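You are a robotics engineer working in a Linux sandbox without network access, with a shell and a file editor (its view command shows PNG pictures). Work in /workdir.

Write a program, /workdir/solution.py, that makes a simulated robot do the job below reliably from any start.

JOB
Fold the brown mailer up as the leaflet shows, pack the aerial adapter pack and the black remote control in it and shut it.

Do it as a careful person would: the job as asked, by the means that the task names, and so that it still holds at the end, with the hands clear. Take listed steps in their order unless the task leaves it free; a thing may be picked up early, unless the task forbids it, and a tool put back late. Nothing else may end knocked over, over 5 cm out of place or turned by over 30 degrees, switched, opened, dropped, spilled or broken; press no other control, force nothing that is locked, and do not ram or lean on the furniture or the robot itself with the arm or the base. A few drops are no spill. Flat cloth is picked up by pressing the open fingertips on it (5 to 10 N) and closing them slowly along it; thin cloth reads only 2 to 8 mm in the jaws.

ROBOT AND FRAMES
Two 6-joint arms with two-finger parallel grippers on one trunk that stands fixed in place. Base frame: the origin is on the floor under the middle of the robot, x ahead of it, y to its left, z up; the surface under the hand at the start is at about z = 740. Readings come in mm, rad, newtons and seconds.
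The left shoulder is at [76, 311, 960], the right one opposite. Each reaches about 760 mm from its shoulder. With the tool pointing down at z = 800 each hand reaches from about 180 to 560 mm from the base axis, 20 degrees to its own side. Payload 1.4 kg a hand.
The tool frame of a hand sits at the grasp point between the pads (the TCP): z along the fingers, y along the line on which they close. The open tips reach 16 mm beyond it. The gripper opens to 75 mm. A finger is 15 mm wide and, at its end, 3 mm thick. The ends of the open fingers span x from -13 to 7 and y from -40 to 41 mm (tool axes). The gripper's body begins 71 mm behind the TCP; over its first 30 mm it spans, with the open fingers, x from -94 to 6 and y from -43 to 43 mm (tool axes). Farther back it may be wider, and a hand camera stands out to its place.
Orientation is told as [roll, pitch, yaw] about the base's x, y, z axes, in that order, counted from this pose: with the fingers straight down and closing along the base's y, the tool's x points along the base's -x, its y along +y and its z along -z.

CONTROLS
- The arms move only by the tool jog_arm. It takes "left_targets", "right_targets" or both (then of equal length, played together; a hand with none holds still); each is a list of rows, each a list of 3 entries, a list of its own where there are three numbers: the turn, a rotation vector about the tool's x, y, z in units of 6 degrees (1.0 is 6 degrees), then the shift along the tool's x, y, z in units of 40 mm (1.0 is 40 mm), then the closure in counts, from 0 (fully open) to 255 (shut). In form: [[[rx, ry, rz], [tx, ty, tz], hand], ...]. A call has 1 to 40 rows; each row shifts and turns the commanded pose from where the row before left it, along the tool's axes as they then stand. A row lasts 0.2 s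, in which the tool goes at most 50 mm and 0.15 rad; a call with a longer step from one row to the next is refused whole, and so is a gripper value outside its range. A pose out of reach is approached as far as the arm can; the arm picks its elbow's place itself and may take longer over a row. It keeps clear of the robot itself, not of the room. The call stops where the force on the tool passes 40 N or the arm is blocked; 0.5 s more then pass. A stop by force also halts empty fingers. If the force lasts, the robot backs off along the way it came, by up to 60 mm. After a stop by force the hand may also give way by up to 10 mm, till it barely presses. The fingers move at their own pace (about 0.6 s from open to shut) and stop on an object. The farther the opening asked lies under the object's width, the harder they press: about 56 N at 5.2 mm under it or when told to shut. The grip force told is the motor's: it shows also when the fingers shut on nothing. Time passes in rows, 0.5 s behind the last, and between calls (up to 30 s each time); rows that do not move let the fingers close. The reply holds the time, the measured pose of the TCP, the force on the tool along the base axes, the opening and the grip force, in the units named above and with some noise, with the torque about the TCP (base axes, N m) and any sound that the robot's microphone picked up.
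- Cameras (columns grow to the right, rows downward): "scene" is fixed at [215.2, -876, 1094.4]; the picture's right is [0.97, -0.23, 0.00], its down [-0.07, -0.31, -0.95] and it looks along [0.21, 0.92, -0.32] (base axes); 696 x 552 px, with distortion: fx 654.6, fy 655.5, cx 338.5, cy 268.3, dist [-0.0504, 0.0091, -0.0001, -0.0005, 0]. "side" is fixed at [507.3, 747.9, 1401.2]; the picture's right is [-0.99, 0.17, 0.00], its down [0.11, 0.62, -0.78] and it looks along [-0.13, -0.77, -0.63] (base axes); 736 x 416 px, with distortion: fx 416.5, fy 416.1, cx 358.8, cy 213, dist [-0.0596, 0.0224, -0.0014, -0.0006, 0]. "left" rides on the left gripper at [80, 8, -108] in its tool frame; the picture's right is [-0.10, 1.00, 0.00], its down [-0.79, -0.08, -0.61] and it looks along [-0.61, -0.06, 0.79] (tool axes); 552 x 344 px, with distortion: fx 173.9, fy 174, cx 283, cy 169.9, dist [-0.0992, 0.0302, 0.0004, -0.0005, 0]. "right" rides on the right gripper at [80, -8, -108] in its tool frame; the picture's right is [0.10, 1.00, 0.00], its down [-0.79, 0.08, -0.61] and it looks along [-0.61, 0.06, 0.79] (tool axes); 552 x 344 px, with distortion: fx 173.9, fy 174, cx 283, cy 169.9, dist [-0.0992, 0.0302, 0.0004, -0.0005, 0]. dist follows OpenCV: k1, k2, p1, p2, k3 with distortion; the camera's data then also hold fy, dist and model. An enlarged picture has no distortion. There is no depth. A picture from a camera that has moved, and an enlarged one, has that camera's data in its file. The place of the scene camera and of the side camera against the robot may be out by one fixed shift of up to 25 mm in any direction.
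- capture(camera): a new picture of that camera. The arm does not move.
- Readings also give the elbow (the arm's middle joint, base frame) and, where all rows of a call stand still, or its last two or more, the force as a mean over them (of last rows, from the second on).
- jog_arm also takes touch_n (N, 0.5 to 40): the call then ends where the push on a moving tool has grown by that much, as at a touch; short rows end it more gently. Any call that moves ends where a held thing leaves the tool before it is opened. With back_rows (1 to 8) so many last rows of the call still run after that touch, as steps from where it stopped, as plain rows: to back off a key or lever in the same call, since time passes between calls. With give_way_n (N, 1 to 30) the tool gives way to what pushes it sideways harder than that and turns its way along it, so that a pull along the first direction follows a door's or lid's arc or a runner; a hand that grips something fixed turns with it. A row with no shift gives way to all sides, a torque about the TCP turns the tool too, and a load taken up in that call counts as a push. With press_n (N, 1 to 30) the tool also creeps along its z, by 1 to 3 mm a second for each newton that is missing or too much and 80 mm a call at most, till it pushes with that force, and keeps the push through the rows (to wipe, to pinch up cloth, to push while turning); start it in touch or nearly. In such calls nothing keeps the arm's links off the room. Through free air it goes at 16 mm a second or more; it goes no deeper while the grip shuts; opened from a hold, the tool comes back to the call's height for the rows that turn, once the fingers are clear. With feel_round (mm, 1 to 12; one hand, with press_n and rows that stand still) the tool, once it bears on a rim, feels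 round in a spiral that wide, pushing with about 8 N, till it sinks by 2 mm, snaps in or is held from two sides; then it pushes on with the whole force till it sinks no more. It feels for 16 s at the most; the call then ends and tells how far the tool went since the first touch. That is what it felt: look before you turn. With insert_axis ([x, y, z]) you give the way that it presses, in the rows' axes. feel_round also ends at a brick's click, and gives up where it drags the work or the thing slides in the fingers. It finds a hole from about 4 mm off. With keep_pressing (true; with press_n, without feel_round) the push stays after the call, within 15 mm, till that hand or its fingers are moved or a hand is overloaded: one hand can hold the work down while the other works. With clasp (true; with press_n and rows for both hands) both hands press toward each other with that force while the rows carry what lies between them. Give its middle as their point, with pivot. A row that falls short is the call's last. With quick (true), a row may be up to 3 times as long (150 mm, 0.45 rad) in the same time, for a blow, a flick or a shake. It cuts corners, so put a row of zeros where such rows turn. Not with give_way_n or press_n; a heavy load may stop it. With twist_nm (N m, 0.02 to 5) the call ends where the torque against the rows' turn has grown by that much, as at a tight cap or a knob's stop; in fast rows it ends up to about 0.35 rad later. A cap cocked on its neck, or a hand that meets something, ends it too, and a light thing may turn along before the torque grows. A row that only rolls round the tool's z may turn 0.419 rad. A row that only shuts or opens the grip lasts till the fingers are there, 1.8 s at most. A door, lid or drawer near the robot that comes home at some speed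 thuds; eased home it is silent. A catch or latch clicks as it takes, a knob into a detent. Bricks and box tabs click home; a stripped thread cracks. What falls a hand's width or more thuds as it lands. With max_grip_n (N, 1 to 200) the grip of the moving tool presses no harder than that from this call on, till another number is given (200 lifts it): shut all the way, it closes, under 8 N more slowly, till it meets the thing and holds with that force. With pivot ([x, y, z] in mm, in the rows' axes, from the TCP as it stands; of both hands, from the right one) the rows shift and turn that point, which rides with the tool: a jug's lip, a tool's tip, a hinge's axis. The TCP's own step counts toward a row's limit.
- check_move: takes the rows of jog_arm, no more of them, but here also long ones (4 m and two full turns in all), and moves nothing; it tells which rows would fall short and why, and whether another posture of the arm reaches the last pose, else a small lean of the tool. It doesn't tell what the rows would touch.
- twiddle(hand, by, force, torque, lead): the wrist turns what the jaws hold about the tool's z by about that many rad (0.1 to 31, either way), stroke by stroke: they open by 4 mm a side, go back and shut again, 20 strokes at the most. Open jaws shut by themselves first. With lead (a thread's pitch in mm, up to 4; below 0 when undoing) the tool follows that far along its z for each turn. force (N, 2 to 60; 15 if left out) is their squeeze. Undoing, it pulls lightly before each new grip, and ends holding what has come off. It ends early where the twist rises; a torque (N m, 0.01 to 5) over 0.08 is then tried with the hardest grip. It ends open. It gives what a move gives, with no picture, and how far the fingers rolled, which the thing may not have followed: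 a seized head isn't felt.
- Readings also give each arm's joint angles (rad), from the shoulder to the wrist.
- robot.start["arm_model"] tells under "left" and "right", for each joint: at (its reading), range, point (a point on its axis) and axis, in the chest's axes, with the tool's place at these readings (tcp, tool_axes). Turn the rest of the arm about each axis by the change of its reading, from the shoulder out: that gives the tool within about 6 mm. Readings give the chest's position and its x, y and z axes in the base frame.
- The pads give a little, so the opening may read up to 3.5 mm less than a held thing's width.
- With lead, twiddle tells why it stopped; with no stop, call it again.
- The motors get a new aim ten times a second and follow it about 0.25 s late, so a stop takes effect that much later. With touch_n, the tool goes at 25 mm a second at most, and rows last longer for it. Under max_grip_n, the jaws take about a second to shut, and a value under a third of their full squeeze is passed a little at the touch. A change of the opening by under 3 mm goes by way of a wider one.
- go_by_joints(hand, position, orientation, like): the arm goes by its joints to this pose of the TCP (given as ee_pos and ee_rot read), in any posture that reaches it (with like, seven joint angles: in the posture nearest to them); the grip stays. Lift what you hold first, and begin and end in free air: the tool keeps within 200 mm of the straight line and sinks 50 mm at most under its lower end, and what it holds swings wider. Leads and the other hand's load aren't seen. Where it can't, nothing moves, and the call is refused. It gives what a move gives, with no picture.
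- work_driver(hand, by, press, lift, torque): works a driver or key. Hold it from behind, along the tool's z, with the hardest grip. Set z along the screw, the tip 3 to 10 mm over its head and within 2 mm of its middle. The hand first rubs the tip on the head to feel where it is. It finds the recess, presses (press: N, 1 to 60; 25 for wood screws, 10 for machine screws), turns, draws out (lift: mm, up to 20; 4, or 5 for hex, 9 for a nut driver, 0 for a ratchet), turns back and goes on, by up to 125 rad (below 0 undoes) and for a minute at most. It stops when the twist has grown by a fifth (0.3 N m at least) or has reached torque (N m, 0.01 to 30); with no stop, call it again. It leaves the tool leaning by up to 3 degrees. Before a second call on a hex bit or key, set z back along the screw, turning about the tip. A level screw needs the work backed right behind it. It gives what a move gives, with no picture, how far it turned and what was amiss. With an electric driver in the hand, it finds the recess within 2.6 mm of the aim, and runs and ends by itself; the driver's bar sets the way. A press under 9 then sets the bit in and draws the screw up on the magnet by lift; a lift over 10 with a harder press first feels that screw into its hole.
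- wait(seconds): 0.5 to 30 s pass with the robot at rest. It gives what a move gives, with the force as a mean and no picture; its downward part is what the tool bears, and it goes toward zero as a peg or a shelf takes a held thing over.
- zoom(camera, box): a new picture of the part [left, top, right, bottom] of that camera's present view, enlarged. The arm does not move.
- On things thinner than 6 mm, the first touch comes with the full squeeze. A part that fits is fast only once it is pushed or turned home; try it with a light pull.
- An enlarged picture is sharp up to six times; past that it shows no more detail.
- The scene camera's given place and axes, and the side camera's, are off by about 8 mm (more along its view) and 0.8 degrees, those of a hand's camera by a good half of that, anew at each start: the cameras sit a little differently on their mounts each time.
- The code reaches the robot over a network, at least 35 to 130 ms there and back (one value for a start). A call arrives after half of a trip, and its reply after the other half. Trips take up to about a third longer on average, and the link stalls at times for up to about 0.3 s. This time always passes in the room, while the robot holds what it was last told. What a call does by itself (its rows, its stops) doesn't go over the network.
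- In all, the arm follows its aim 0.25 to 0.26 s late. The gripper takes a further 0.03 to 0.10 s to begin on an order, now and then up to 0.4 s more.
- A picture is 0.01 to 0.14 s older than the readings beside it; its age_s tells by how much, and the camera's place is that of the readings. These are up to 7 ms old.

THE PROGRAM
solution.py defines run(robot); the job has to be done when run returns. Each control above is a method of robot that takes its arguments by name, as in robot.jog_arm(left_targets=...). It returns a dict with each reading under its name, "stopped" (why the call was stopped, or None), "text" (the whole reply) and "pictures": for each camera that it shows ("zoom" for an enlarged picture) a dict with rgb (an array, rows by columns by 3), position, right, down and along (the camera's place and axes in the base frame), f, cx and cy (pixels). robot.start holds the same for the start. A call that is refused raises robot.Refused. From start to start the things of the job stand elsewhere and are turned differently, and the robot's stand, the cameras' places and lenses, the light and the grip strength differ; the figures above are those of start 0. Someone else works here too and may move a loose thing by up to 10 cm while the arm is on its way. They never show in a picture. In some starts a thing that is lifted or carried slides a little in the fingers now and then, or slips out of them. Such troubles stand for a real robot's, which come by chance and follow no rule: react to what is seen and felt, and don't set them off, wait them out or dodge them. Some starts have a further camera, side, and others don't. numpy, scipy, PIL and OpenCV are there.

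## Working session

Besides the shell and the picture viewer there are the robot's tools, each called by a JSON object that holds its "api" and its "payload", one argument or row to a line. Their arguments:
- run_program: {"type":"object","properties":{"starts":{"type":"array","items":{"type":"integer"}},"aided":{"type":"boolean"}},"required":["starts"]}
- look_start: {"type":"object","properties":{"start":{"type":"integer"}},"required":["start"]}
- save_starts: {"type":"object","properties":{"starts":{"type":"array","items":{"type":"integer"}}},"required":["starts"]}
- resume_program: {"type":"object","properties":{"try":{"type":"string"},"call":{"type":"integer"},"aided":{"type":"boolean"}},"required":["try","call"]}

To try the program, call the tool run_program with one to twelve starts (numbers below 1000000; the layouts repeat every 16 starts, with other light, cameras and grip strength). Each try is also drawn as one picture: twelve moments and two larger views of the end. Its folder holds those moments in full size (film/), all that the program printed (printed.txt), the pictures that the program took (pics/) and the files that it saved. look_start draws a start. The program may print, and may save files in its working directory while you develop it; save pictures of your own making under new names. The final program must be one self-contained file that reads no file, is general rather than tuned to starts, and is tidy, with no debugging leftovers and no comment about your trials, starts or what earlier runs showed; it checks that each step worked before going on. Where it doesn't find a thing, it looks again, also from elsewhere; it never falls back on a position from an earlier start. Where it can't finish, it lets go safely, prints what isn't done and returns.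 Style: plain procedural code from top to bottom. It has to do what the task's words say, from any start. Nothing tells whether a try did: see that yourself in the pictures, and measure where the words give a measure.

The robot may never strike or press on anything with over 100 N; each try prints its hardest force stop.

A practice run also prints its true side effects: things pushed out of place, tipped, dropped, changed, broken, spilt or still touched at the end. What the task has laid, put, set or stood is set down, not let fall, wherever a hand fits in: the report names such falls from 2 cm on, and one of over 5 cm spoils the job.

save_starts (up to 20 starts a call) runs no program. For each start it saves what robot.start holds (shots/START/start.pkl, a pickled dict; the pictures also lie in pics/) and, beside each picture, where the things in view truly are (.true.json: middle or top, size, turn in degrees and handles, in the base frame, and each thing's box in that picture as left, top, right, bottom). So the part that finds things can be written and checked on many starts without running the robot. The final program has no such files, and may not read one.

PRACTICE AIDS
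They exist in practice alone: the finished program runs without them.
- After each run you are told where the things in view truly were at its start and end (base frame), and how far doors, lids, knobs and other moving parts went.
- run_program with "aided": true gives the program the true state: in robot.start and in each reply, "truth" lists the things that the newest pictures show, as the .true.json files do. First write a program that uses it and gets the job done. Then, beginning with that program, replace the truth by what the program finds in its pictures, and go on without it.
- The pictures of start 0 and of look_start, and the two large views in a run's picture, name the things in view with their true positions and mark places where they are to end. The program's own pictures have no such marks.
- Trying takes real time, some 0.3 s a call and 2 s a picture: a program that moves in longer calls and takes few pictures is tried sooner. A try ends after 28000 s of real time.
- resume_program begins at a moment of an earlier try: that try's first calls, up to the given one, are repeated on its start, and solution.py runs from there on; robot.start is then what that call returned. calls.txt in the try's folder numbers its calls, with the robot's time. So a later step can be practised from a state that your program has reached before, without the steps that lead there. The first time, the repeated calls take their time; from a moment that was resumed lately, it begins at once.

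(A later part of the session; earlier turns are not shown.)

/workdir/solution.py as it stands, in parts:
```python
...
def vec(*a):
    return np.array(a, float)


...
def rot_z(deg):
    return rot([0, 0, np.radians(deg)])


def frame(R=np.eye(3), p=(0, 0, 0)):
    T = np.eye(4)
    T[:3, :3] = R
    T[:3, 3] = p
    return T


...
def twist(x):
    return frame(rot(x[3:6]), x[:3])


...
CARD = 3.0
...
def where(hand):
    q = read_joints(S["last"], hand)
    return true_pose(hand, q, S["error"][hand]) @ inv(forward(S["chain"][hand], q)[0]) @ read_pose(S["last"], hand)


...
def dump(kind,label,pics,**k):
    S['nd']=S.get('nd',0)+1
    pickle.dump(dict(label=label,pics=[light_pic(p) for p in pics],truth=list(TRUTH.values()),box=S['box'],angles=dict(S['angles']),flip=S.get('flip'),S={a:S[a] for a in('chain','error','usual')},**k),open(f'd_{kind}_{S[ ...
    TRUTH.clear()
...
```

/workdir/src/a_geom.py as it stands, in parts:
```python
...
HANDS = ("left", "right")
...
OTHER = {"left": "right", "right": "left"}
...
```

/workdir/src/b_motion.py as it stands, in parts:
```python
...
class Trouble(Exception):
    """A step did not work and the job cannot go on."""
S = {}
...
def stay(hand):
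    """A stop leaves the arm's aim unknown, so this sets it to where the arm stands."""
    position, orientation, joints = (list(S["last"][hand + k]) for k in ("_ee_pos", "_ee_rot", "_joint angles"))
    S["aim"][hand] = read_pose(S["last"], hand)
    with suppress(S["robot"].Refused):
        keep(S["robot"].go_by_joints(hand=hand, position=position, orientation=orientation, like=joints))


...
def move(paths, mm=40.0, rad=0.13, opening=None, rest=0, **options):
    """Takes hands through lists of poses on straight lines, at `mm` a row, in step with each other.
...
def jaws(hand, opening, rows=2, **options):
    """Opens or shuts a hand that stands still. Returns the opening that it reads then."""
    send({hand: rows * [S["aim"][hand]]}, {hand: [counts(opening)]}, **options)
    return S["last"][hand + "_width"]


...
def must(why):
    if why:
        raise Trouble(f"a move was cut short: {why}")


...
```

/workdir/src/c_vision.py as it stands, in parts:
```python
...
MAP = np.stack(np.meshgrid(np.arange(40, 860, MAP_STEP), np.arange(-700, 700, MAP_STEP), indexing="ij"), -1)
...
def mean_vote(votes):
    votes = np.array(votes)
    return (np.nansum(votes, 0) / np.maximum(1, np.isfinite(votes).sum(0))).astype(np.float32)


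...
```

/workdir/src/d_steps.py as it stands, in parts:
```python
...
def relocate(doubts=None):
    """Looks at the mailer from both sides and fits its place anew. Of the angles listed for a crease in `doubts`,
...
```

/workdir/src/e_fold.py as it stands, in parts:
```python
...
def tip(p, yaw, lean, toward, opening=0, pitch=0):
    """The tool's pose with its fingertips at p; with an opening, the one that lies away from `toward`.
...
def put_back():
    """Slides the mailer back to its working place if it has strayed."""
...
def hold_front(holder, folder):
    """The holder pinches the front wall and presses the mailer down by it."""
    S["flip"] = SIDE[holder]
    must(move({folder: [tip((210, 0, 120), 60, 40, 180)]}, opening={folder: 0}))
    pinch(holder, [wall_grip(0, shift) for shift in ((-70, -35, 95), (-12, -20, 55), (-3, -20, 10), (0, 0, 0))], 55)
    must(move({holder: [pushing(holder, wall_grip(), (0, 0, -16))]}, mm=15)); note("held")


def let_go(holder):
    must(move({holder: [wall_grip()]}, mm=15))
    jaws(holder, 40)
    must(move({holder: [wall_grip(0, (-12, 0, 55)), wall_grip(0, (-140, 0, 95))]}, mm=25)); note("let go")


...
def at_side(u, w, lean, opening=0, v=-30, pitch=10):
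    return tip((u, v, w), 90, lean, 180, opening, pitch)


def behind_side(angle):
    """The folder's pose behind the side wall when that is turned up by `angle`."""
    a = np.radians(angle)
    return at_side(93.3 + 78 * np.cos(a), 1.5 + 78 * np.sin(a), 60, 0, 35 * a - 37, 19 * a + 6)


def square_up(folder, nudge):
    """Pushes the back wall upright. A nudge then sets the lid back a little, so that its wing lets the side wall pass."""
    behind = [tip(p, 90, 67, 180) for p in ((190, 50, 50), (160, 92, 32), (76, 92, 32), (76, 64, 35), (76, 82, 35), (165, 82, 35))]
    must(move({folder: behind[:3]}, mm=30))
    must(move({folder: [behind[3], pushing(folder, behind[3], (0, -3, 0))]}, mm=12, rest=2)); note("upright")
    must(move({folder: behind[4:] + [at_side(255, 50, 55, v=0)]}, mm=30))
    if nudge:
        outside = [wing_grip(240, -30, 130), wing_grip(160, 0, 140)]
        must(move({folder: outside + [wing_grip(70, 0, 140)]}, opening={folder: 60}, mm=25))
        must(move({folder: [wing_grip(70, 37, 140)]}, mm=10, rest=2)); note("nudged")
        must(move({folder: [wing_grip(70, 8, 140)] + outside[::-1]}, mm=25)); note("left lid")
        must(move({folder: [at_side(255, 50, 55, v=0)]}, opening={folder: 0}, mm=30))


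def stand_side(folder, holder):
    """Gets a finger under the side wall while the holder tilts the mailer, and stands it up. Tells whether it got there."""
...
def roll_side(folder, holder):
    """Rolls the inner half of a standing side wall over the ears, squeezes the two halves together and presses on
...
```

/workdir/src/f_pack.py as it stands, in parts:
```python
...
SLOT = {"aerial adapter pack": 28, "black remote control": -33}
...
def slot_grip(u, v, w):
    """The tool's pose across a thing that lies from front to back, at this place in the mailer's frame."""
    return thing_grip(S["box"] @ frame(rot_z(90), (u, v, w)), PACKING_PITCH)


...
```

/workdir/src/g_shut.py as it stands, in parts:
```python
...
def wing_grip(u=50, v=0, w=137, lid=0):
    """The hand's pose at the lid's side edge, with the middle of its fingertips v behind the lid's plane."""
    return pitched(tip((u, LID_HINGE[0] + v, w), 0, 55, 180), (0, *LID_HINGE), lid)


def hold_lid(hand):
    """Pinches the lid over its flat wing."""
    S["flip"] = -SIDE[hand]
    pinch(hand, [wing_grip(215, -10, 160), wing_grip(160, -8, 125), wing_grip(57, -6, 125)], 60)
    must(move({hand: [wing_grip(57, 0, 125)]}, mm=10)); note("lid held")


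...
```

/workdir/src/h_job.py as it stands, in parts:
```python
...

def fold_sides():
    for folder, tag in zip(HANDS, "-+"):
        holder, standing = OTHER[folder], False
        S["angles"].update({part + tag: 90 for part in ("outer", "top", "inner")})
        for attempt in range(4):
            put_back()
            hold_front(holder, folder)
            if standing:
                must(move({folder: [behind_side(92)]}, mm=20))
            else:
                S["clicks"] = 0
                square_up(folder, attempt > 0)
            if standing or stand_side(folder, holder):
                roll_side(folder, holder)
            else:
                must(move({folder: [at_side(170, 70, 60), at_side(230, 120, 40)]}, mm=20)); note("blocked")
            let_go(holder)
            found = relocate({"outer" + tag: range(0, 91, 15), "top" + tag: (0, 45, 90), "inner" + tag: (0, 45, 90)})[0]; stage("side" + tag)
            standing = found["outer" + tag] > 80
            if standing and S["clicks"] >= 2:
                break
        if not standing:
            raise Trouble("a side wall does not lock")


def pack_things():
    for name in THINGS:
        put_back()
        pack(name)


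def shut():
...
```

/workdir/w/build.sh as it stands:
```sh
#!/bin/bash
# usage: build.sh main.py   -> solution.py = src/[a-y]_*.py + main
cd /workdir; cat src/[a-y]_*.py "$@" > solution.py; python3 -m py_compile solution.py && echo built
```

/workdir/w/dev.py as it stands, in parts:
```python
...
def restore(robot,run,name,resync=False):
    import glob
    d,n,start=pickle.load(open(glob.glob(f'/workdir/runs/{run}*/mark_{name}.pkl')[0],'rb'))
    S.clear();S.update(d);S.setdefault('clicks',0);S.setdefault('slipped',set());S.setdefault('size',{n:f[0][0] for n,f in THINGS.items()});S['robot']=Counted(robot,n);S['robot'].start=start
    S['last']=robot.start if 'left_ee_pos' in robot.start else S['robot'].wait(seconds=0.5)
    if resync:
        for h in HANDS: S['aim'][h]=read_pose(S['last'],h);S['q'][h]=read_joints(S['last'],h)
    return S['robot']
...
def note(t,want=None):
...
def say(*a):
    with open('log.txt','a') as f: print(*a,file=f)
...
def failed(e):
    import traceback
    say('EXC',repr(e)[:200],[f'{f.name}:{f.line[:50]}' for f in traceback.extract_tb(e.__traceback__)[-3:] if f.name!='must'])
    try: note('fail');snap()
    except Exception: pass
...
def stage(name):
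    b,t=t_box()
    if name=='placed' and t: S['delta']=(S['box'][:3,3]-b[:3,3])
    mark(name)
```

```bash
cd /workdir && cut -c1-230 runs/106_start125/log.txt; cat w/t20.py | head -40; cat w/t26.py | head -30
```

```text
SEEN main drift1,3,0 at 396,-0,-90 err-1,-1,0.5 sh0.95 back=nan>85 lid=nan>2
held t=416 L[-58 -57 39]F[0 -1 19]w3g50 R[211  0 120]F[0 -1 1]w0g39 off1,-0,0,z1,t0 back=85 backE-=90 front=90 frontE-=90 inner-=91 lid=2 outer-=90 top-=89
upright t=420 R[77 62 32]F[1 4 -1]w0g38 off1,-1,-1,z1,t0 back=90 backE+=91 frontE+=94
tilted t=426 L[-63 -59 48]F[1 1 0]w3g50 R[253 -27 27]F[0 1 0]w0g39 off-4,-3,0,z13,t8 
under t=428 R[185 -30  8]F[2 1 -2]w0g38 off-4,-3,0,z13,t8 
down t=431 L[-58 -57 40]F[-1 -1 21]w3g50 off-2,-0,0,z1,t0 inner+=6 outer+=12 top+=7
stands t=435 R[94 21 79]F[1 1 1]w0g38 off-2,-0,0,z1,t0 inner+=2 outer+=88 top+=4
   stop: stopped in row 21 (right hand): the held thing left the tool; the commanded pose is now the measured one clicks 0
rolled t=444 R[80 12 17]F[0 -2 0]w22g1 off-3,2,1,z1,t0 backE+=90 frontE+=90 inner+=85 top+=82
squeezed t=447 L[-56 -54 43]F[-1 0 -1]w3g50 R[84 15 18]F[1 -2 -1]w9g32 off-5,5,1,z1,t0 inner+=112 outer+=90 top+=68
gripped t=450 R[84 19 20]F[0 0 1]w9g15 off-5,5,1,z1,t0 
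   stop: stopped in row 33 (right hand): the force on the tool passed its limit at 40 N (the readings are from after th clicks 2
palm 2 t=459 L[-57 -49 43]F[0 0 1]w3g50 R[82 27 17]F[1 -2 1]w9g27 off-6,11,1,z2,t1 inner+=97 top+=84
palm 2 t=468 R[86 17 2]F[-2 -6 34]w11g3 off-5,12,0,z2,t1 inner+=91 top+=90
seated t=474 R[199 -31 120]F[0 -1 0]w30g0 off-5,12,0,z2,t1 
let go t=478 L[-193 -59 135]F[0 0 0]w40g0 off-2,5,0,z0,t0 
EXC ValueError('The truth value of an array with more than one element is ambiguous. Use a.any() or a.all()') ['fit_mailer:placed, now, cameras = state(x)', 'state:now = {**angles, **{name: angles.get(name, 0.0) + ', 'zz:return r[
fail t=481 L[-214  -9 169]F[-1 -3 0]w0g38 R[217 -11 170]F[0 -2 0]w0g37 off-2,5,0,z0,t0 
MARK end call 230
exec(open('/workdir/w/col.py').read());exec(open('/workdir/w/mock.py').read())
import os
FF=bool(os.environ.get("FF"))
import os
def truth_of(n,name):
    t=[t for t in things(n) if t['name']==name][0]
    return flat_at(*t['centre'][:2],t['yaw']+90*(t['size'][1]>t['size'][0]))
def seen_thing(*a): pass
def stage(n): pass
def dump(*a): pass
def glance(n): pass
def relocate(d=None): both_look(385,215,925,opening=0);note('look');return {**{k:90 for k in PANELS},'lid':90*('tuck' in (d or {}))},[]
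def packed(*a): return True
def follow_blank(): both_look(350,140,900)
def say(*a): pass
def spot_thing(pics,name,near=None): return S['things'].get(name,truth_of(N,name))
def survey():
    for p in SURVEY+GAUGING: both_look(*p)
    S['robot'].near={};S['robot'].worst={}
    return [1]
def leaflet_foot(p): return float(os.environ.get('FOOT',650))
def search_mailer(p,B,*a): return B,{}
def sight_blank(p): return 1
j0=jaws
def jaws(hand,opening,rows=2,**o):
    m=S['robot']
    if o.get('max_grip_n')==30: m.hold[hand]=44 if hand=='right' else 39
    if o.get('max_grip_n')==200: m.hold[hand]=0
    w=j0(hand,opening,rows,**o)
    return w if o or opening else 6
for N in map(int,sys.argv[2:]):
    m=mock(N);print('start',N)
    try:
        lay_out()
        if sys.argv[1]=='all': [st() for _,st in STEPS[1:]]
    except Trouble as e: print('TROUBLE',e)
    print('t',m.t)
src=open('/workdir/w/t20.py').read();exec(src[:src.index('for N in map')])
for N in (0,5):
  for B in (WORK,flat_at(372,18,-83),flat_at(410,-18,-97)):
    m=mock(N);S['box']=B;S['flip']=1;S['size']={n:f[0][0] for n,f in THINGS.items()};S['angles']={k:90 for k in PANELS if k not in('floor','lid','tuck','wing+','wing-')}
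    both_look(385,215,925,opening=0);m.near={};m.worst={}
    S['things']={'aerial adapter pack':flat_at(400,-425,0),'black remote control':flat_at(400,425,0)}
    print('box',B[:2,3],round(yaw_of(B)))
    for n,s in zip(THINGS,(1,-1)):
        pack(n);relocate()
        if N==0:
          for u,v in ((40,-12),(120,-20)):
            print(' nudge',s*u,v);S['things'][n]=B@frame(rot_z(90),(s*u,v,0));(reseat if u<90 else draw_away)(n,s*u,v);note('off');relocate()
```

```bash
cd /workdir && python3 - <<'E'
p='src/h_job.py';s=open(p).read()
old=s[s.index('def fold_sides():'):s.index('def pack_things():')]
new='''def fold_side(folder, tag):
    holder, standing = OTHER[folder], False
    S["angles"].update({part + tag: 90 for part in ("outer", "top", "inner")})
    for attempt in range(4):
        put_back()
        hold_front(holder, folder)
        if standing:
            must(move({folder: [behind_side(92)]}, mm=20))
        else:
            S["clicks"] = 0
            square_up(folder, attempt > 0)
        if standing or stand_side(folder, holder):
            roll_side(folder, holder)
        else:
            must(move({folder: [at_side(170, 70, 60), at_side(230, 120, 40)]}, mm=20)); note("blocked")
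        let_go(holder)
        found = relocate({"outer" + tag: range(0, 91, 15), "top" + tag: (0, 45, 90), "inner" + tag: (0, 45, 90)})[0]; stage("side" + tag)
        standing = found["outer" + tag] > 80
        if standing and S["clicks"] >= 2:
            break
    if not standing:
        raise Trouble("a side wall does not lock")


def fold_sides():
    for folder, tag in zip(HANDS, "-+"):
        fold_side(folder, tag)


'''
open(p,'w').write(s.replace(old,new))
E
cat > w/f6.py <<'E'
def main(robot):
    restore(robot,'105_start125','side-',True)
    for h in HANDS: stay(h)
    relocate()
    hold_front('left','right')
    hold_lid('right')
    move({'right':[wing_grip(57,0,125,lid=a) for a in (10,20,28,20,8)]},mm=10);note('bent')
    jaws('right',50);move({'right':[wing_grip(170,-10,130),wing_grip(230,-10,150)]},mm=20);note('off')
    let_go('left');relocate()
    try: fold_side('right','+');say('DONE')
    except Trouble as e: failed(e)
E
w/build.sh w/dev.py w/f6.py
```

```text
built
```

{"api": "resume_program", "payload": {
  "try": "104_start125",
  "call": 183,
  "aided": true
}}

```text
start 125: the program ran to its end; ended at 570 s after 82 calls; force stops 0; side effects: none; picture: runs/107_start125/film.png
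truly, at the start (base frame, mm): brown mailer middle [414.0, -37.0, 741.0], turned -101.0 degrees; aerial adapter pack middle [419.0, -401.0, 750.0], turned 83.0 degrees; brown mailer inside top [418.0, -37.0, 743.0], turned -101.0 degrees; black remote control middle [520.0, 355.0, 749.0], turned 134.0 degrees; brown mailer right wall top middle [383.0, -193.0, 741.0], turned to 0.0 degrees (shut 90.0, open 0.0); brown mailer right outer wall middle [390.0, -159.0, 741.0], turned to -0.0 degrees (shut 90.0, open 0.0); brown mailer right inner wall middle [377.0, -227.0, 741.0], turned to 0.0 degrees (shut 90.0, open 0.0); brown mailer right front ear middle [307.0, -133.0, 741.0], turned to -0.0 degrees (shut 90.0, open 0.0); brown mailer right back ear middle [477.0, -166.0, 741.0], turned to 0.0 degrees (shut 90.0, open 0.0); brown mailer front wall middle [328.0, -20.0, 741.0], turned to 0.0 degrees (shut 90.0, open 0.0); brown mailer back wall middle [501.0, -54.0, 741.0], turned to -0.0 degrees (shut 90.0, open 0.0); brown mailer right lid wing middle [565.0, -174.0, 741.0], turned to 0.0 degrees (shut 90.0, open 0.0); brown mailer lid middle [585.0, -70.0, 741.0], turned to -0.0 degrees (shut 90.0, open 0.0); brown mailer left front ear middle [351.0, 93.0, 741.0], turned to -0.0 degrees (shut 90.0, open 0.0); brown mailer left outer wall middle [438.0, 86.0, 741.0], turned to -0.0 degrees (shut 90.0, open 0.0); brown mailer left back ear middle [521.0, 59.0, 741.0], turned to 0.0 degrees (shut 90.0, open 0.0)
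truly, at the end (base frame, mm): brown mailer middle [400.0, 1.0, 741.0], turned -87.0 degrees; aerial adapter pack middle [398.0, -431.0, 750.0], turned 179.0 degrees; brown mailer inside top [404.0, 1.0, 743.0], turned -87.0 degrees; black remote control middle [405.0, 420.0, 749.0], turned 90.0 degrees; brown mailer left lid wing middle [450.0, 109.0, 860.0], turned to 0.3 degrees (shut 90.0, open 0.0); brown mailer right lid wing middle [460.0, -102.0, 860.0], turned to 0.9 degrees (shut 90.0, open 0.0); brown mailer left wall top middle [395.0, 91.0, 805.0], turned to 88.3 degrees (shut 90.0, open 0.0); brown mailer right wall top middle [404.0, -89.0, 805.0], turned to 90.4 degrees (shut 90.0, open 0.0); brown mailer left outer wall middle [395.0, 94.0, 773.0], turned to 89.6 degrees (shut 90.0, open 0.0); brown mailer left inner wall middle [396.0, 87.0, 774.0], turned to 91.1 degrees (shut 90.0, open 0.0); brown mailer right outer wall middle [405.0, -93.0, 773.0], turned to 89.6 degrees (shut 90.0, open 0.0); brown mailer right front ear middle [373.0, -91.0, 772.0], turned to 89.5 degrees (shut 90.0, open 0.0); brown mailer right inner wall middle [404.0, -86.0, 773.0], turned to 89.0 degrees (shut 90.0, open 0.0); brown mailer tuck flap middle [454.0, 3.0, 942.0], turned to 0.5 degrees (shut 90.0, open 0.0); brown mailer lid middle [456.0, 4.0, 859.0], turned to 1.2 degrees (shut 90.0, open 0.0); brown mailer front wall middle [343.0, -2.0, 773.0], turned to 89.3 degrees (shut 90.0, open 0.0)
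truly, parts that move: brown mailer right wall top turns from 90 (shut) to 0 (open) degrees: 0 at the start, -9.1 to 90.9 on the way, 90.4 at the end; brown mailer right outer wall turns from 90 (shut) to 0 (open) degrees: -0 at the start, -0 to 90.3 on the way, 89.6 at the end; brown mailer right inner wall turns from 90 (shut) to 0 (open) degrees: 0 at the start, -9.9 to 110.5 on the way, 89 at the end; brown mailer right front ear turns from 90 (shut) to 0 (open) degrees: -0 at the start, -0 to 93.6 on the way, 89.5 at the end; brown mailer right back ear turns from 90 (shut) to 0 (open) degrees: 0 at the start, 0 to 91.3 on the way, 89.5 at the end; brown mailer front wall turns from 90 (shut) to 0 (open) degrees: 0 at the start, 0 to 91.2 on the way, 89.3 at the end; brown mailer back wall turns from 90 (shut) to 0 (open) degrees: -0 at the start, -0 to 91.2 on the way, 89.9 at the end; brown mailer right lid wing turns from 90 (shut) to 0 (open) degrees: 0 at the start, 0 to 1.3 on the way, 0.9 at the end
```

```bash
cd /workdir && cut -c1-230 runs/107_start125/log.txt
```

```text
SEEN main drift1,3,0 at 396,-0,-90 err-1,-0,0.5 sh0.95 back=nan>85 lid=nan>2
held t=416 L[-57 -57 39]F[0 0 20]w2g50 R[211  0 122]F[0 0 0]w0g38 off1,0,-0,z1,t0 back=85 backE-=90 front=89 frontE+=94 inner-=91 lid=2 outer-=90 top-=89
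lid held t=422 R[59 56 124]F[2 -2 -1]w2g50 off1,0,-0,z1,t0 back=91 backE+=91 lid=-1
bent t=425 R[59 46 125]F[1 -2 0]w2g50 off1,0,-0,z2,t1 front=91 lid=5
off t=429 R[230 46 153]F[-1 -1 0]w50g0 off1,0,-0,z2,t1 
let go t=434 L[-194 -59 135]F[1 -2 0]w40g0 off0,-1,1,z0,t0 
SEEN main drift0,-1,1 at 395,1,-89 err-1,-1,-0.0 sh0.96 back=nan>91 lid=nan>4
held t=449 L[-58 -57 38]F[1 -1 20]w2g50 R[210 -1 121]F[0 -1 1]w0g39 off1,-1,0,z1,t1 
upright t=454 R[75 61 32]F[2 4 -1]w0g38 off1,-1,0,z2,t1 
tilted t=460 L[-63 -59 46]F[0 1 1]w2g50 R[254 -30 25]F[0 0 0]w0g38 off-4,-3,0,z14,t8 
under t=462 R[185 -30  9]F[1 2 -1]w0g38 off-4,-3,0,z14,t8 
down t=464 L[-60 -58 38]F[0 1 21]w2g50 off-3,-0,0,z1,t1 inner+=6 outer+=12 top+=7
stands t=468 R[104 22 70]F[7 -2 2]w0g39 off-5,3,2,z1,t0 inner+=-10 outer+=77 top+=-9
blocked t=471 R[229 -33 120]F[0 2 0]w0g39 off-5,2,2,z1,t1 inner+=1 top+=1
let go t=476 L[-194 -58 135]F[0 0 -2]w40g0 off-1,1,1,z0,t0 outer+=35
SEEN fold_side drift-1,1,1 at 395,3,-88 err-1,0,0.2 sh0.98 back=nan>91 lid=nan>3 outer+=35>34 top+=1>1 inner+=1>1
MARK side+ call 231
held t=491 L[-58 -57 37]F[0 -1 20]w2g50 R[209 -1 120]F[0 0 -1]w0g38 off1,-0,-0,z1,t1 
upright t=496 R[79 67 34]F[2 5 -1]w0g39 off-1,2,1,z1,t1 inner+=-2 outer+=26 top+=-2
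nudged t=505 R[69 89 140]F[0 -2 0]w60g0 off0,-0,1,z1,t0 lid=-2
left lid t=507 R[240 27 131]F[0 -1 0]w60g0 off0,-0,1,z1,t0 lid=0
tilted t=514 L[-64 -59 48]F[0 1 0]w2g50 R[255 -29 26]F[0 0 -1]w0g39 off-3,-3,1,z16,t8 
under t=516 R[185 -30  8]F[0 2 -2]w0g39 off-3,-3,1,z16,t8 
down t=518 L[-61 -59 37]F[-3 -1 20]w2g50 off-3,-2,1,z1,t0 
stands t=523 R[93 22 80]F[2 0 2]w0g38 off-3,-2,1,z1,t0 inner+=1 outer+=88 top+=1
rolled t=529 R[78 17 21]F[-1 -1 0]w22g1 off-4,-0,2,z1,t0 backE+=90 frontE+=90 inner+=83 top+=84
squeezed t=532 L[-57 -56 40]F[-2 1 0]w2g50 R[85 19 21]F[1 -2 2]w9g35 off-3,3,2,z1,t0 inner+=110 outer+=90 top+=70
   stop: stopped in row 2 (right hand): the held thing left the tool; the commanded pose is now the measured one clicks 0
gripped t=538 R[85 23 23]F[1 -2 0]w11g6 off-3,2,1,z1,t0 inner+=102 top+=76
palm 2 t=546 [heard: click, click] R[87 17 2]F[-3 -7 34]w9g4 off-3,5,2,z1,t0 inner+=90 top+=91
palm 2 t=556 L[-56 -53 40]F[1 1 -1]w2g50 off-2,6,1,z1,t0 
seated t=562 R[202 -30 119]F[0 -3 -1]w30g0 off-1,5,1,z1,t0 
let go t=566 L[-195 -58 131]F[1 -1 0]w40g0 off-1,5,1,z0,t0 
SEEN fold_side drift-1,5,1 at 400,6,-87 err-1,-1,0.4 sh0.96 back=nan>90 lid=nan>1 outer+=90>88 top+=90>77 inner+=89>-1
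MARK side+ call 270
DONE
MARK end call 270
```

```bash
cd /workdir && python3 - <<'E'
p='src/e_fold.py';s=open(p).read()
s=s.replace('wing_grip(70, 37, 140)','wing_grip(70, 30 + nudge, 140)').replace('wing_grip(70, 8, 140)','wing_grip(70, 5, 140)')
s=s.replace('A nudge then sets the lid back a little, so that its wing lets the side wall pass.','A nudge (mm) then sets the lid back, so that its wing lets the side wall pass.')
open(p,'w').write(s)
p='src/h_job.py';s=open(p).read()
s=s.replace('square_up(folder, attempt > 0)','square_up(folder, 9 * attempt)');open(p,'w').write(s)
E
cat > w/f6.py <<'E'
sq0=square_up
def square_up(f,n): sq0(f,n+(9 if f=='left' else 27))
def main(robot):
    restore(robot,'105_start125','fold_in_ears')
    try: fold_sides();pack_things();shut();say('DONE')
    except Trouble as e: failed(e)
E
w/build.sh w/dev.py w/f6.py
```

```text
built
```

{"api": "resume_program", "payload": {
  "try": "105_start125",
  "call": 155,
  "aided": true
}}

```text
start 125: the program ran to its end; ended at 698 s after 159 calls; force stops 0; side effects: none; picture: runs/108_start125/film.png
truly, at the start (base frame, mm): brown mailer middle [414.0, -37.0, 741.0], turned -101.0 degrees; aerial adapter pack middle [419.0, -401.0, 750.0], turned 83.0 degrees; brown mailer inside top [418.0, -37.0, 743.0], turned -101.0 degrees; black remote control middle [520.0, 355.0, 749.0], turned 134.0 degrees; brown mailer right wall top middle [383.0, -193.0, 741.0], turned to 0.0 degrees (shut 90.0, open 0.0); brown mailer right outer wall middle [390.0, -159.0, 741.0], turned to -0.0 degrees (shut 90.0, open 0.0); brown mailer right inner wall middle [377.0, -227.0, 741.0], turned to 0.0 degrees (shut 90.0, open 0.0); brown mailer right front ear middle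 [307.0, -133.0, 741.0], turned to -0.0 degrees (shut 90.0, open 0.0); brown mailer right back ear middle [477.0, -166.0, 741.0], turned to 0.0 degrees (shut 90.0, open 0.0); brown mailer front wall middle [328.0, -20.0, 741.0], turned to 0.0 degrees (shut 90.0, open 0.0); brown mailer back wall middle [501.0, -54.0, 741.0], turned to -0.0 degrees (shut 90.0, open 0.0); brown mailer right lid wing middle [565.0, -174.0, 741.0], turned to 0.0 degrees (shut 90.0, open 0.0); brown mailer lid middle [585.0, -70.0, 741.0], turned to -0.0 degrees (shut 90.0, open 0.0); brown mailer left front ear middle [351.0, 93.0, 741.0], turned to -0.0 degrees (shut 90.0, open 0.0); brown mailer left outer wall middle [438.0, 86.0, 741.0], turned to -0.0 degrees (shut 90.0, open 0.0); brown mailer left back ear middle [521.0, 59.0, 741.0], turned to 0.0 degrees (shut 90.0, open 0.0)
truly, at the end (base frame, mm): brown mailer middle [438.0, 27.0, 741.0], turned -85.0 degrees; aerial adapter pack middle [448.0, -2.0, 753.0], turned -174.0 degrees; brown mailer inside top [442.0, 27.0, 743.0], turned -85.0 degrees; black remote control middle [440.0, 59.0, 752.0], turned 95.0 degrees; brown mailer left wall top middle [430.0, 117.0, 805.0], turned to 88.4 degrees (shut 90.0, open 0.0); brown mailer left front ear middle [398.0, 114.0, 772.0], turned to 89.5 degrees (shut 90.0, open 0.0); brown mailer left outer wall middle [429.0, 120.0, 773.0], turned to 89.5 degrees (shut 90.0, open 0.0); brown mailer left inner wall middle [430.0, 113.0, 774.0], turned to 90.9 degrees (shut 90.0, open 0.0); brown mailer left lid wing middle [437.0, 104.0, 780.0], turned to 103.3 degrees (shut 90.0, open 0.0); brown mailer left back ear middle [463.0, 120.0, 773.0], turned to 89.5 degrees (shut 90.0,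 open 0.0); brown mailer right wall top middle [447.0, -63.0, 805.0], turned to 89.9 degrees (shut 90.0, open 0.0); brown mailer right front ear middle [415.0, -66.0, 772.0], turned to 89.5 degrees (shut 90.0, open 0.0); brown mailer right outer wall middle [447.0, -66.0, 773.0], turned to 89.5 degrees (shut 90.0, open 0.0); brown mailer lid middle [443.0, 28.0, 802.0], turned to 95.6 degrees (shut 90.0, open 0.0); brown mailer right inner wall middle [446.0, -59.0, 774.0], turned to 89.5 degrees (shut 90.0, open 0.0); brown mailer right lid wing middle [451.0, -49.0, 779.0], turned to 103.1 degrees (shut 90.0, open 0.0)
truly, parts that move: brown mailer right wall top turns from 90 (shut) to 0 (open) degrees: 0 at the start, 0 to 91.2 on the way, 89.9 at the end; brown mailer right outer wall turns from 90 (shut) to 0 (open) degrees: -0 at the start, -0 to 90.3 on the way, 89.5 at the end; brown mailer right inner wall turns from 90 (shut) to 0 (open) degrees: 0 at the start, 0 to 111.6 on the way, 89.5 at the end; brown mailer right front ear turns from 90 (shut) to 0 (open) degrees: -0 at the start, -36.2 to 172 on the way, 89.5 at the end; brown mailer right back ear turns from 90 (shut) to 0 (open) degrees: 0 at the start, -51.8 to 172 on the way, 89.5 at the end; brown mailer front wall turns from 90 (shut) to 0 (open) degrees: 0 at the start, 0 to 151.7 on the way, 89.2 at the end; brown mailer back wall turns from 90 (shut) to 0 (open) degrees: -0 at the start, -0.1 to 153.4 on the way, 86.8 at the end; brown mailer right lid wing turns from 90 (shut) to 0 (open) degrees: 0 at the start, -0.3 to 172 on the way, 103.1 at the end
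```

```bash
cd /workdir && cut -c1-200 runs/108_start125/log.txt | grep -v "^lid [0-9]\|^wing\|carried\|^set\|released"
```

```text
held t=354 L[-209  -1 122]F[0 0 0]w0g39 R[55 -65 36]F[-2 1 16]w3g50 off-1,-2,-1,z1,t0 back=69 backE+=92 front=89 frontE+=94 frontE-=93
upright t=359 L[-75 61 33]F[-1 2 0]w0g38 off-1,-2,0,z1,t0 back=92 backE-=92
nudged t=368 L[-69 94 142]F[-1 -1 0]w60g0 off-1,-2,0,z1,t0 back=86
left lid t=371 L[-239  26 131]F[1 -2 0]w60g0 off-1,-2,0,z1,t0 
tilted t=378 L[-253 -28  26]F[0 0 -1]w0g38 R[62 -57 49]F[-1 1 0]w3g50 off4,-2,-1,z16,t8 outer+=6
under t=379 L[-185 -31  7]F[-1 1 -2]w0g38 off4,-2,-1,z16,t8 
down t=382 R[58 -66 37]F[0 1 18]w3g50 off5,-3,-1,z1,t0 inner-=6 outer+=1 outer-=12 top-=7
stands t=386 L[-93 21 78]F[-2 1 -1]w0g38 off7,-1,-2,z1,t0 inner-=3 outer-=86
rolled t=392 L[-77 14 17]F[1 -1 1]w24g8 off7,-1,-2,z1,t0 backE-=89 frontE-=90 inner-=76 outer-=89 top-=89
squeezed t=396 L[-84 17 18]F[-2 -2 1]w9g34 R[56 -57 42]F[2 0 0]w3g50 off6,1,-2,z1,t0 inner-=110 top-=70
gripped t=402 L[-85 20 19]F[0 -1 -1]w10g1 off6,1,-2,z1,t0 inner-=107 top-=73
palm 2 t=409 [heard: click, click] L[-95 22  8]F[-2 -5 34]w10g5 R[55 -54 42]F[1 1 0]w3g50 off5,4,-2,z1,t0 inner-=91 top-=89
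   stop: stopped in row 1 (left hand): the held thing left the tool; the commanded pose is now the measured one clicks 2
palm 2 t=421 off4,5,-1,z1,t0 
seated t=427 L[-200 -30 120]F[-1 0 0]w30g0 off3,5,-1,z1,t0 
let go t=432 R[193 -56 134]F[0 -2 -1]w40g0 off3,5,-1,z0,t0 
SEEN fold_side drift3,5,-1 at 394,1,-90 err-1,-1,0.2 sh0.97 back=nan>84 lid=nan>-0 outer-=90>88 top-=89>76 inner-=90>-1
MARK side- call 194
held t=446 L[-58 -58 38]F[0 0 20]w2g50 R[210  1 121]F[1 -1 0]w0g39 off1,1,-0,z1,t0 
upright t=451 R[76 63 34]F[1 4 -1]w0g39 off1,-0,-0,z1,t1 back=91
nudged t=461 R[68 108 140]F[0 -2 0]w60g0 off1,-0,-0,z1,t0 back=84 lid=-6
left lid t=464 R[240 28 132]F[-2 -3 2]w60g0 off1,-0,-0,z1,t0 lid=-2
tilted t=470 L[-63 -58 48]F[1 3 -2]w2g50 R[256 -29 26]F[0 0 1]w0g35 off-2,-3,-0,z14,t8 
under t=472 R[184 -31  9]F[1 1 0]w0g35 off-3,-3,-0,z14,t8 
down t=474 L[-60 -59 38]F[-3 -1 20]w2g50 off-2,-1,-0,z1,t0 inner+=6 outer+=13 top+=7
stands t=479 R[93 21 79]F[1 0 0]w0g35 off-2,-1,1,z1,t0 inner+=2 outer+=88 top+=4
   stop: stopped in row 21 (right hand): the held thing left the tool; the commanded pose is now the measured one clicks 0
rolled t=488 R[80 14 17]F[-1 -1 1]w22g0 off-2,1,1,z1,t0 backE+=90 frontE+=90 inner+=92 top+=76
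squeezed t=491 L[-56 -56 41]F[-1 1 -1]w2g50 R[85 17 18]F[1 -2 0]w9g36 off-3,3,2,z1,t0 inner+=112 outer+=90 top+=68
   stop: stopped in row 3 (right hand): the held thing left the tool; the commanded pose is now the measured one clicks 0
gripped t=497 R[82 20 21]F[2 -1 0]w9g14 off-4,3,1,z1,t0 
palm 0 t=505 L[-57 -54 41]F[0 0 -2]w2g50 R[86 16 4]F[-1 -10 35]w10g9 off-4,5,2,z1,t0 inner+=109
squeezed t=510 R[84 21 20]F[1 0 0]w9g35 off-4,5,1,z1,t0 inner+=112
gripped t=513 off-3,5,1,z1,t0 
palm 2 t=520 [heard: click, click] R[87 16 2]F[-4 -8 31]w9g4 off-4,7,2,z1,t0 inner+=90 top+=91
palm 2 t=530 off-3,7,1,z1,t1 
seated t=536 R[200 -33 121]F[-1 -3 0]w30g0 off-2,7,1,z2,t1 
let go t=541 L[-197 -58 131]F[0 -2 0]w40g0 off-2,7,1,z0,t0 
SEEN fold_side drift-2,7,1 at 400,4,-89 err-1,-1,0.6 sh0.98 back=nan>84 lid=nan>-0 outer+=90>89 top+=90>60 inner+=89>45
MARK side+ call 242
THING aerial [ 397. -431.] [0.86] (array([ 2.1, -5. ]), 1)
taken t=552 L[-211  -9 169]F[0 -1 0]w0g38 R[430 -19  6]F[1 0 1]w44g28 off1,1,-1,z0,t0 
THING held aerial at 31,-0,-1 z86 tilt1
SEEN packed drift1,1,-1 at 400,4,-89 err-1,-1,0.5 sh0.96 back=nan>84 lid=nan>-0
PACKED aerial [0.76] 28,7,-2
THING black  [404. 419.] [0.96] (array([ 4., -5.]), 0)
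taken t=572 L[-420  9  8]F[0 0 1]w40g26 R[219 -19 171]F[0 -1 0]w0g35 off1,1,-1,z0,t0 
THING held black  at -31,-4,0 z85 tilt1
SEEN packed drift1,1,-1 at 400,4,-89 err-1,-1,0.5 sh0.97 back=nan>84 lid=nan>-1
PACKED black  [0.69] -27,4,-2
lid held t=594 L[-57 54 122]F[0 -1 0]w2g50 off1,-10,0,z1,t0 lid=4
swept t=617 R[48 58 135]F[1 0 0]w70g0 off-2,-4,0,z1,t0 wing+=133
left wing t=623 L[-191  40 152]F[0 0 0]w70g0 off-3,-5,-3,z1,t1 lid=3
swept t=648 L[-47 57 133]F[-1 0 0]w70g1 off-2,-3,-4,z1,t0 wing-=135
left wing t=655 R[189 41 151]F[0 0 0]w70g0 off-0,-5,1,z1,t1 lid=3 wing+=104
MARK wings call 290
leaned t=658 L[-47 -5 112]F[0 -4 7]w7g50 off1,-18,3,z2,t1 lid=48
above tuck t=666 R[5 -41 191]F[3 -3 -2]w0g36 off0,-16,3,z1,t0 
off tuck t=683 L[-51 -14 82]F[2 0 7]w7g50 R[7 -81 118]F[2 -3 -1]w0g37 off-6,-4,6,z1,t0 lid=76 tuck=96
on top t=686 R[10 -33 96]F[-2 2 10]w0g36 off-6,-4,6,z0,t0 lid=78
opened t=687 L[-51 -14 82]F[0 0 6]w12g0 off-6,-4,6,z0,t0 
out t=691 L[-170 -32 124]F[1 1 -1]w12g0 R[18 -43 84]F[0 1 2]w0g36 off-9,-10,5,z0,t0 back=86 lid=86 tuck=92 wing-=103
pressed 3 t=692 R[21 -51 66]F[0 0 4]w0g36 off-7,-12,5,z0,t0 lid=96 tuck=84
shut t=694 R[23 -51 151]F[0 0 -1]w0g36 off-7,-12,5,z0,t0 
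SEEN shut drift-7,-12,5 at 438,32,-85 err0,-0,0.8 sh0.97 back=nan>86 lid=96>96 tuck=nan>80
DONE
MARK end call 314
```

```bash
cd /workdir && ls runs | tail -4 && diff -r src src_bak_104; python3 w/final.py && cp solution.py w/final_v4.py && rm -rf src_bak_109 && cp -r src src_bak_109 && python3 -c "import solution" && grep -n "dbg\|note(\|say(\|stage(\|open(" solution.py; awk 'length>125{print length": "FNR": "$0}' solution.py
```

```text
105_start125
106_start125
107_start125
108_start125
diff -r src/e_fold.py src_bak_104/e_fold.py
219,220c219,221
< def square_up(folder, nudge):
<     """Pushes the back wall upright. A nudge (mm) then sets the lid back, so that its wing lets the side wall pass."""
---
> def stand_side(folder, holder):
>     """Pushes the back wall upright, gets a finger under the side wall while the holder tilts the mailer, and stands
>     it up. Tells whether it got there."""
224,235c225
<     must(move({folder: behind[4:] + [at_side(255, 50, 55, v=0)]}, mm=30))
<     if nudge:
<         outside = [wing_grip(240, -30, 130), wing_grip(160, 0, 140)]
<         must(move({folder: outside + [wing_grip(70, 0, 140)]}, opening={folder: 60}, mm=25))
<         must(move({folder: [wing_grip(70, 30 + nudge, 140)]}, mm=10, rest=2)); note("nudged")
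<         must(move({folder: [wing_grip(70, 5, 140)] + outside[::-1]}, mm=25)); note("left lid")
<         must(move({folder: [at_side(255, 50, 55, v=0)]}, opening={folder: 0}, mm=30))
< 
< 
< def stand_side(folder, holder):
<     """Gets a finger under the side wall while the holder tilts the mailer, and stands it up. Tells whether it got there."""
<     must(move({folder: [at_side(255, 25, 55)]}, mm=30))
---
>     must(move({folder: behind[4:] + [at_side(255, 50, 55, v=0), at_side(255, 25, 55)]}, mm=30))
diff -r src/h_job.py src_bak_104/h_job.py
62,85d61
< def fold_side(folder, tag):
<     holder, standing = OTHER[folder], False
<     S["angles"].update({part + tag: 90 for part in ("outer", "top", "inner")})
<     for attempt in range(4):
<         put_back()
<         hold_front(holder, folder)
<         if standing:
<             must(move({folder: [behind_side(92)]}, mm=20))
<         else:
<             S["clicks"] = 0
<             square_up(folder, 9 * attempt)
<         if standing or stand_side(folder, holder):
<             roll_side(folder, holder)
<         else:
<             must(move({folder: [at_side(170, 70, 60), at_side(230, 120, 40)]}, mm=20)); note("blocked")
<         let_go(holder)
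<         found = relocate({"outer" + tag: range(0, 91, 15), "top" + tag: (0, 45, 90), "inner" + tag: (0, 45, 90)})[0]; stage("side" + tag)
<         standing = found["outer" + tag] > 80
<         if standing and S["clicks"] >= 2:
<             break
<     if not standing:
<         raise Trouble("a side wall does not lock")
< 
< 
88c64,83
<         fold_side(folder, tag)
---
>         holder, standing = OTHER[folder], False
>         S["angles"].update({part + tag: 90 for part in ("outer", "top", "inner")})
>         for _ in range(3):
>             put_back()
>             hold_front(holder, folder)
>             if standing:
>                 must(move({folder: [behind_side(92)]}, mm=20))
>             else:
>                 S["clicks"] = 0
>             if standing or stand_side(folder, holder):
>                 roll_side(folder, holder)
>             else:
>                 must(move({folder: [at_side(170, 70, 60), at_side(230, 120, 40)]}, mm=20)); note("blocked")
>             let_go(holder)
>             found = relocate({"outer" + tag: range(0, 91, 15), "top" + tag: (0, 45, 90), "inner" + tag: (0, 45, 90)})[0]; stage("side" + tag)
>             standing = found["outer" + tag] > 80
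>             if standing and S["clicks"] >= 2:
>                 break
>         if not standing:
>             raise Trouble("a side wall does not lock")
unused [] twice set()
semicolons []
long 13 lines 1689
126: 569:     return best_match(mean_vote([from_above(pic, card_likeness(pic), CARD) for pic in pics]), MAP, shape, range(-180, 180, 3))
128: 592:     filled = cv2.morphologyEx(np.nan_to_num(vote, nan=-1), cv2.MORPH_CLOSE, np.ones(2 * [max(5, int(14 / step) | 1)], np.uint8))
129: 607:         votes.append(mean_vote(np.where(blocked, np.nan, [colour_votes(pic, colour, grid, heights, floor > 0) for pic in pics])))
127: 797:         return B @ frame(rot_z(x[2]), (*x[:2], 0)), now, [pic["pose"] @ twist(d) for pic, d in zip(pics, x[n:].reshape(-1, 6))]
132: 879:     printed = (mean_vote(votes) > 0) & (MAP[..., 0] > 560) & (np.abs(MAP[..., 1]) < 200) & (cv2.dilate(blank, np.ones((7, 7))) == 0)
131: 1038:     must(move({hand: [wall_push(hand, s, u, a, 0) for a in range(150, 69, -16)] + [tip((u, 135 * s, 60), 0, 60, -90 * s)]}, mm=18))
132: 1060:         arc = ((40, 100, 80), (55, 103, 80), (70, 105, 80), (85, 106, 80), (98, 106, 80), (70, 103, 80), (50, 98, 78), (44, 48, 72))
135: 1086:     over = [tip((-50, 10, 90), 0, 15, 0), tip((-15, 10, 180), 0, 32, -20), tip((0, 20, 255), 0, 42, -10), tip((0, 180, 255), 0, 42, 0)]
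128: 1145:     return tip(apply(turn_about(vec(-93, 0, 0), vec(0, -1, 0), np.radians(tilt)), vec(-54, -56.5, 41) + shift), 0, 38 + tilt, 0)
133: 1167:         w, yaw, lean, toward = (np.interp(e, (40, 100, 165), x) for x in ((11, 24, 28), (88, 40, 20), (58, 46, 46), (180, 158, 132)))
131: 1193:     behind = [tip(p, 90, 67, 180) for p in ((190, 50, 50), (160, 92, 32), (76, 92, 32), (76, 64, 35), (76, 82, 35), (165, 82, 35))]
134: 1225:     roll = ((94, 24, 60, 75), (94, 22, 45, 70), (94, 21, 32, 58), (94, 20, 18, 44), (94, 20, 6, 32), (93, 22, 0, 22), (93, 22, 0, 22))
134: 1365:     put, over, aside = (slot_grip(SLOT[name] + u, v, CARD + w) for u, v, w in ((0, 0, 0), (0, -10, 88), (-150 * SIDE[hand], -16, 92)))
```

```bash
cd /workdir && python3 - <<'E'
import glob
def rep(f,a,b):
    p='src/'+f;s=open(p).read();assert s.count(a)==1,(f,a,s.count(a));open(p,'w').write(s.replace(a,b))
def brk(f,head,tail,indent):
    rep(f,head+' '+tail,head+'\n'+' '*indent+tail)
brk('c_vision.py','CARD) for pic in pics]),','MAP, shape, range(-180',22)
brk('c_vision.py','cv2.MORPH_CLOSE,','np.ones(2 * [max',30)
brk('c_vision.py','np.where(blocked, np.nan,','[colour_votes',40)
rep('c_vision.py','return B @ frame(rot_z(x[2]), (*x[:2], 0)), now, [pic["pose"] @ twist(d) for pic, d in zip(pics, x[n:].reshape(-1, 6))]','return (B @ frame(rot_z(x[2]), (*x[:2], 0)), now,\n                [pic["pose"] @ twist(d) for pic, d in zip(pics, x[n:].reshape(-1, 6))])')
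rep('d_steps.py','printed = (mean_vote(votes) > 0) & (MAP[..., 0] > 560) & (np.abs(MAP[..., 1]) < 200) & (cv2.dilate(blank, np.ones((7, 7))) == 0)','printed = ((mean_vote(votes) > 0) & (MAP[..., 0] > 560) & (np.abs(MAP[..., 1]) < 200)\n               & (cv2.dilate(blank, np.ones((7, 7))) == 0))')
brk('e_fold.py','for a in range(150, 69, -16)]','+ [tip(',21)
brk('e_fold.py','(98, 106, 80),','(70, 103, 80)',15)
brk('e_fold.py','tip((-15, 10, 180), 0, 32, -20),','tip((0, 20, 255)',12)
brk('e_fold.py','vec(-54, -56.5, 41) + shift),','0, 38 + tilt',15)
brk('e_fold.py','(np.interp(e, (40, 100, 165), x)','for x in ((11',32)
brk('e_fold.py','behind = [tip(p, 90, 67, 180)','for p in',14)
brk('e_fold.py','(94, 20, 6, 32),','(93, 22, 0, 22), (93',12)
brk('f_pack.py','(slot_grip(SLOT[name] + u, v, CARD + w)','for u, v, w in',24)
E
python3 w/final.py && python3 - <<'E'
import ast
a=ast.dump(ast.parse(open('/workdir/solution.py').read()));b=ast.dump(ast.parse(open('/workdir/w/final_v4.py').read()));print('same tree',a==b)
E
cp solution.py w/final_v4.py; rm -rf src_bak_109; cp -r src src_bak_109; head -12 solution.py; grep -n "#" solution.py | cut -c1-170
```

```text
unused [] twice set()
semicolons []
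long 0 lines 1702
same tree True
import re
from contextlib import suppress
from itertools import product

import numpy as np
import cv2
from scipy.spatial.transform import Rotation


# ---------------------------------------------------------------- frames

HANDS = ("left", "right")
10:# ---------------------------------------------------------------- frames
81:# ---------------------------------------------------------------- the mailer
82:# Its frame: u along the floor's long side, v from the front wall to the lid, w up from the table.
140:# ---------------------------------------------------------------- the arms
190:# ---------------------------------------------------------------- moving
191:# Poses are true ones unless they are called aims: an aim is what the arm has to be told, and would read.
394:# ---------------------------------------------------------------- seeing
573:# The ways in which each thing can lie, the usual one first: its length, width and height then, and the bands of colour
574:# that run along its top.
829:# ---------------------------------------------------------------- finding and placing the blank
979:# ---------------------------------------------------------------- folding
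980:# Places and directions are in the mailer's frame here, mirrored in u while S["flip"] is -1.
1258:# ---------------------------------------------------------------- the things to pack
1447:# ---------------------------------------------------------------- shutting
1563:# ---------------------------------------------------------------- the job
```

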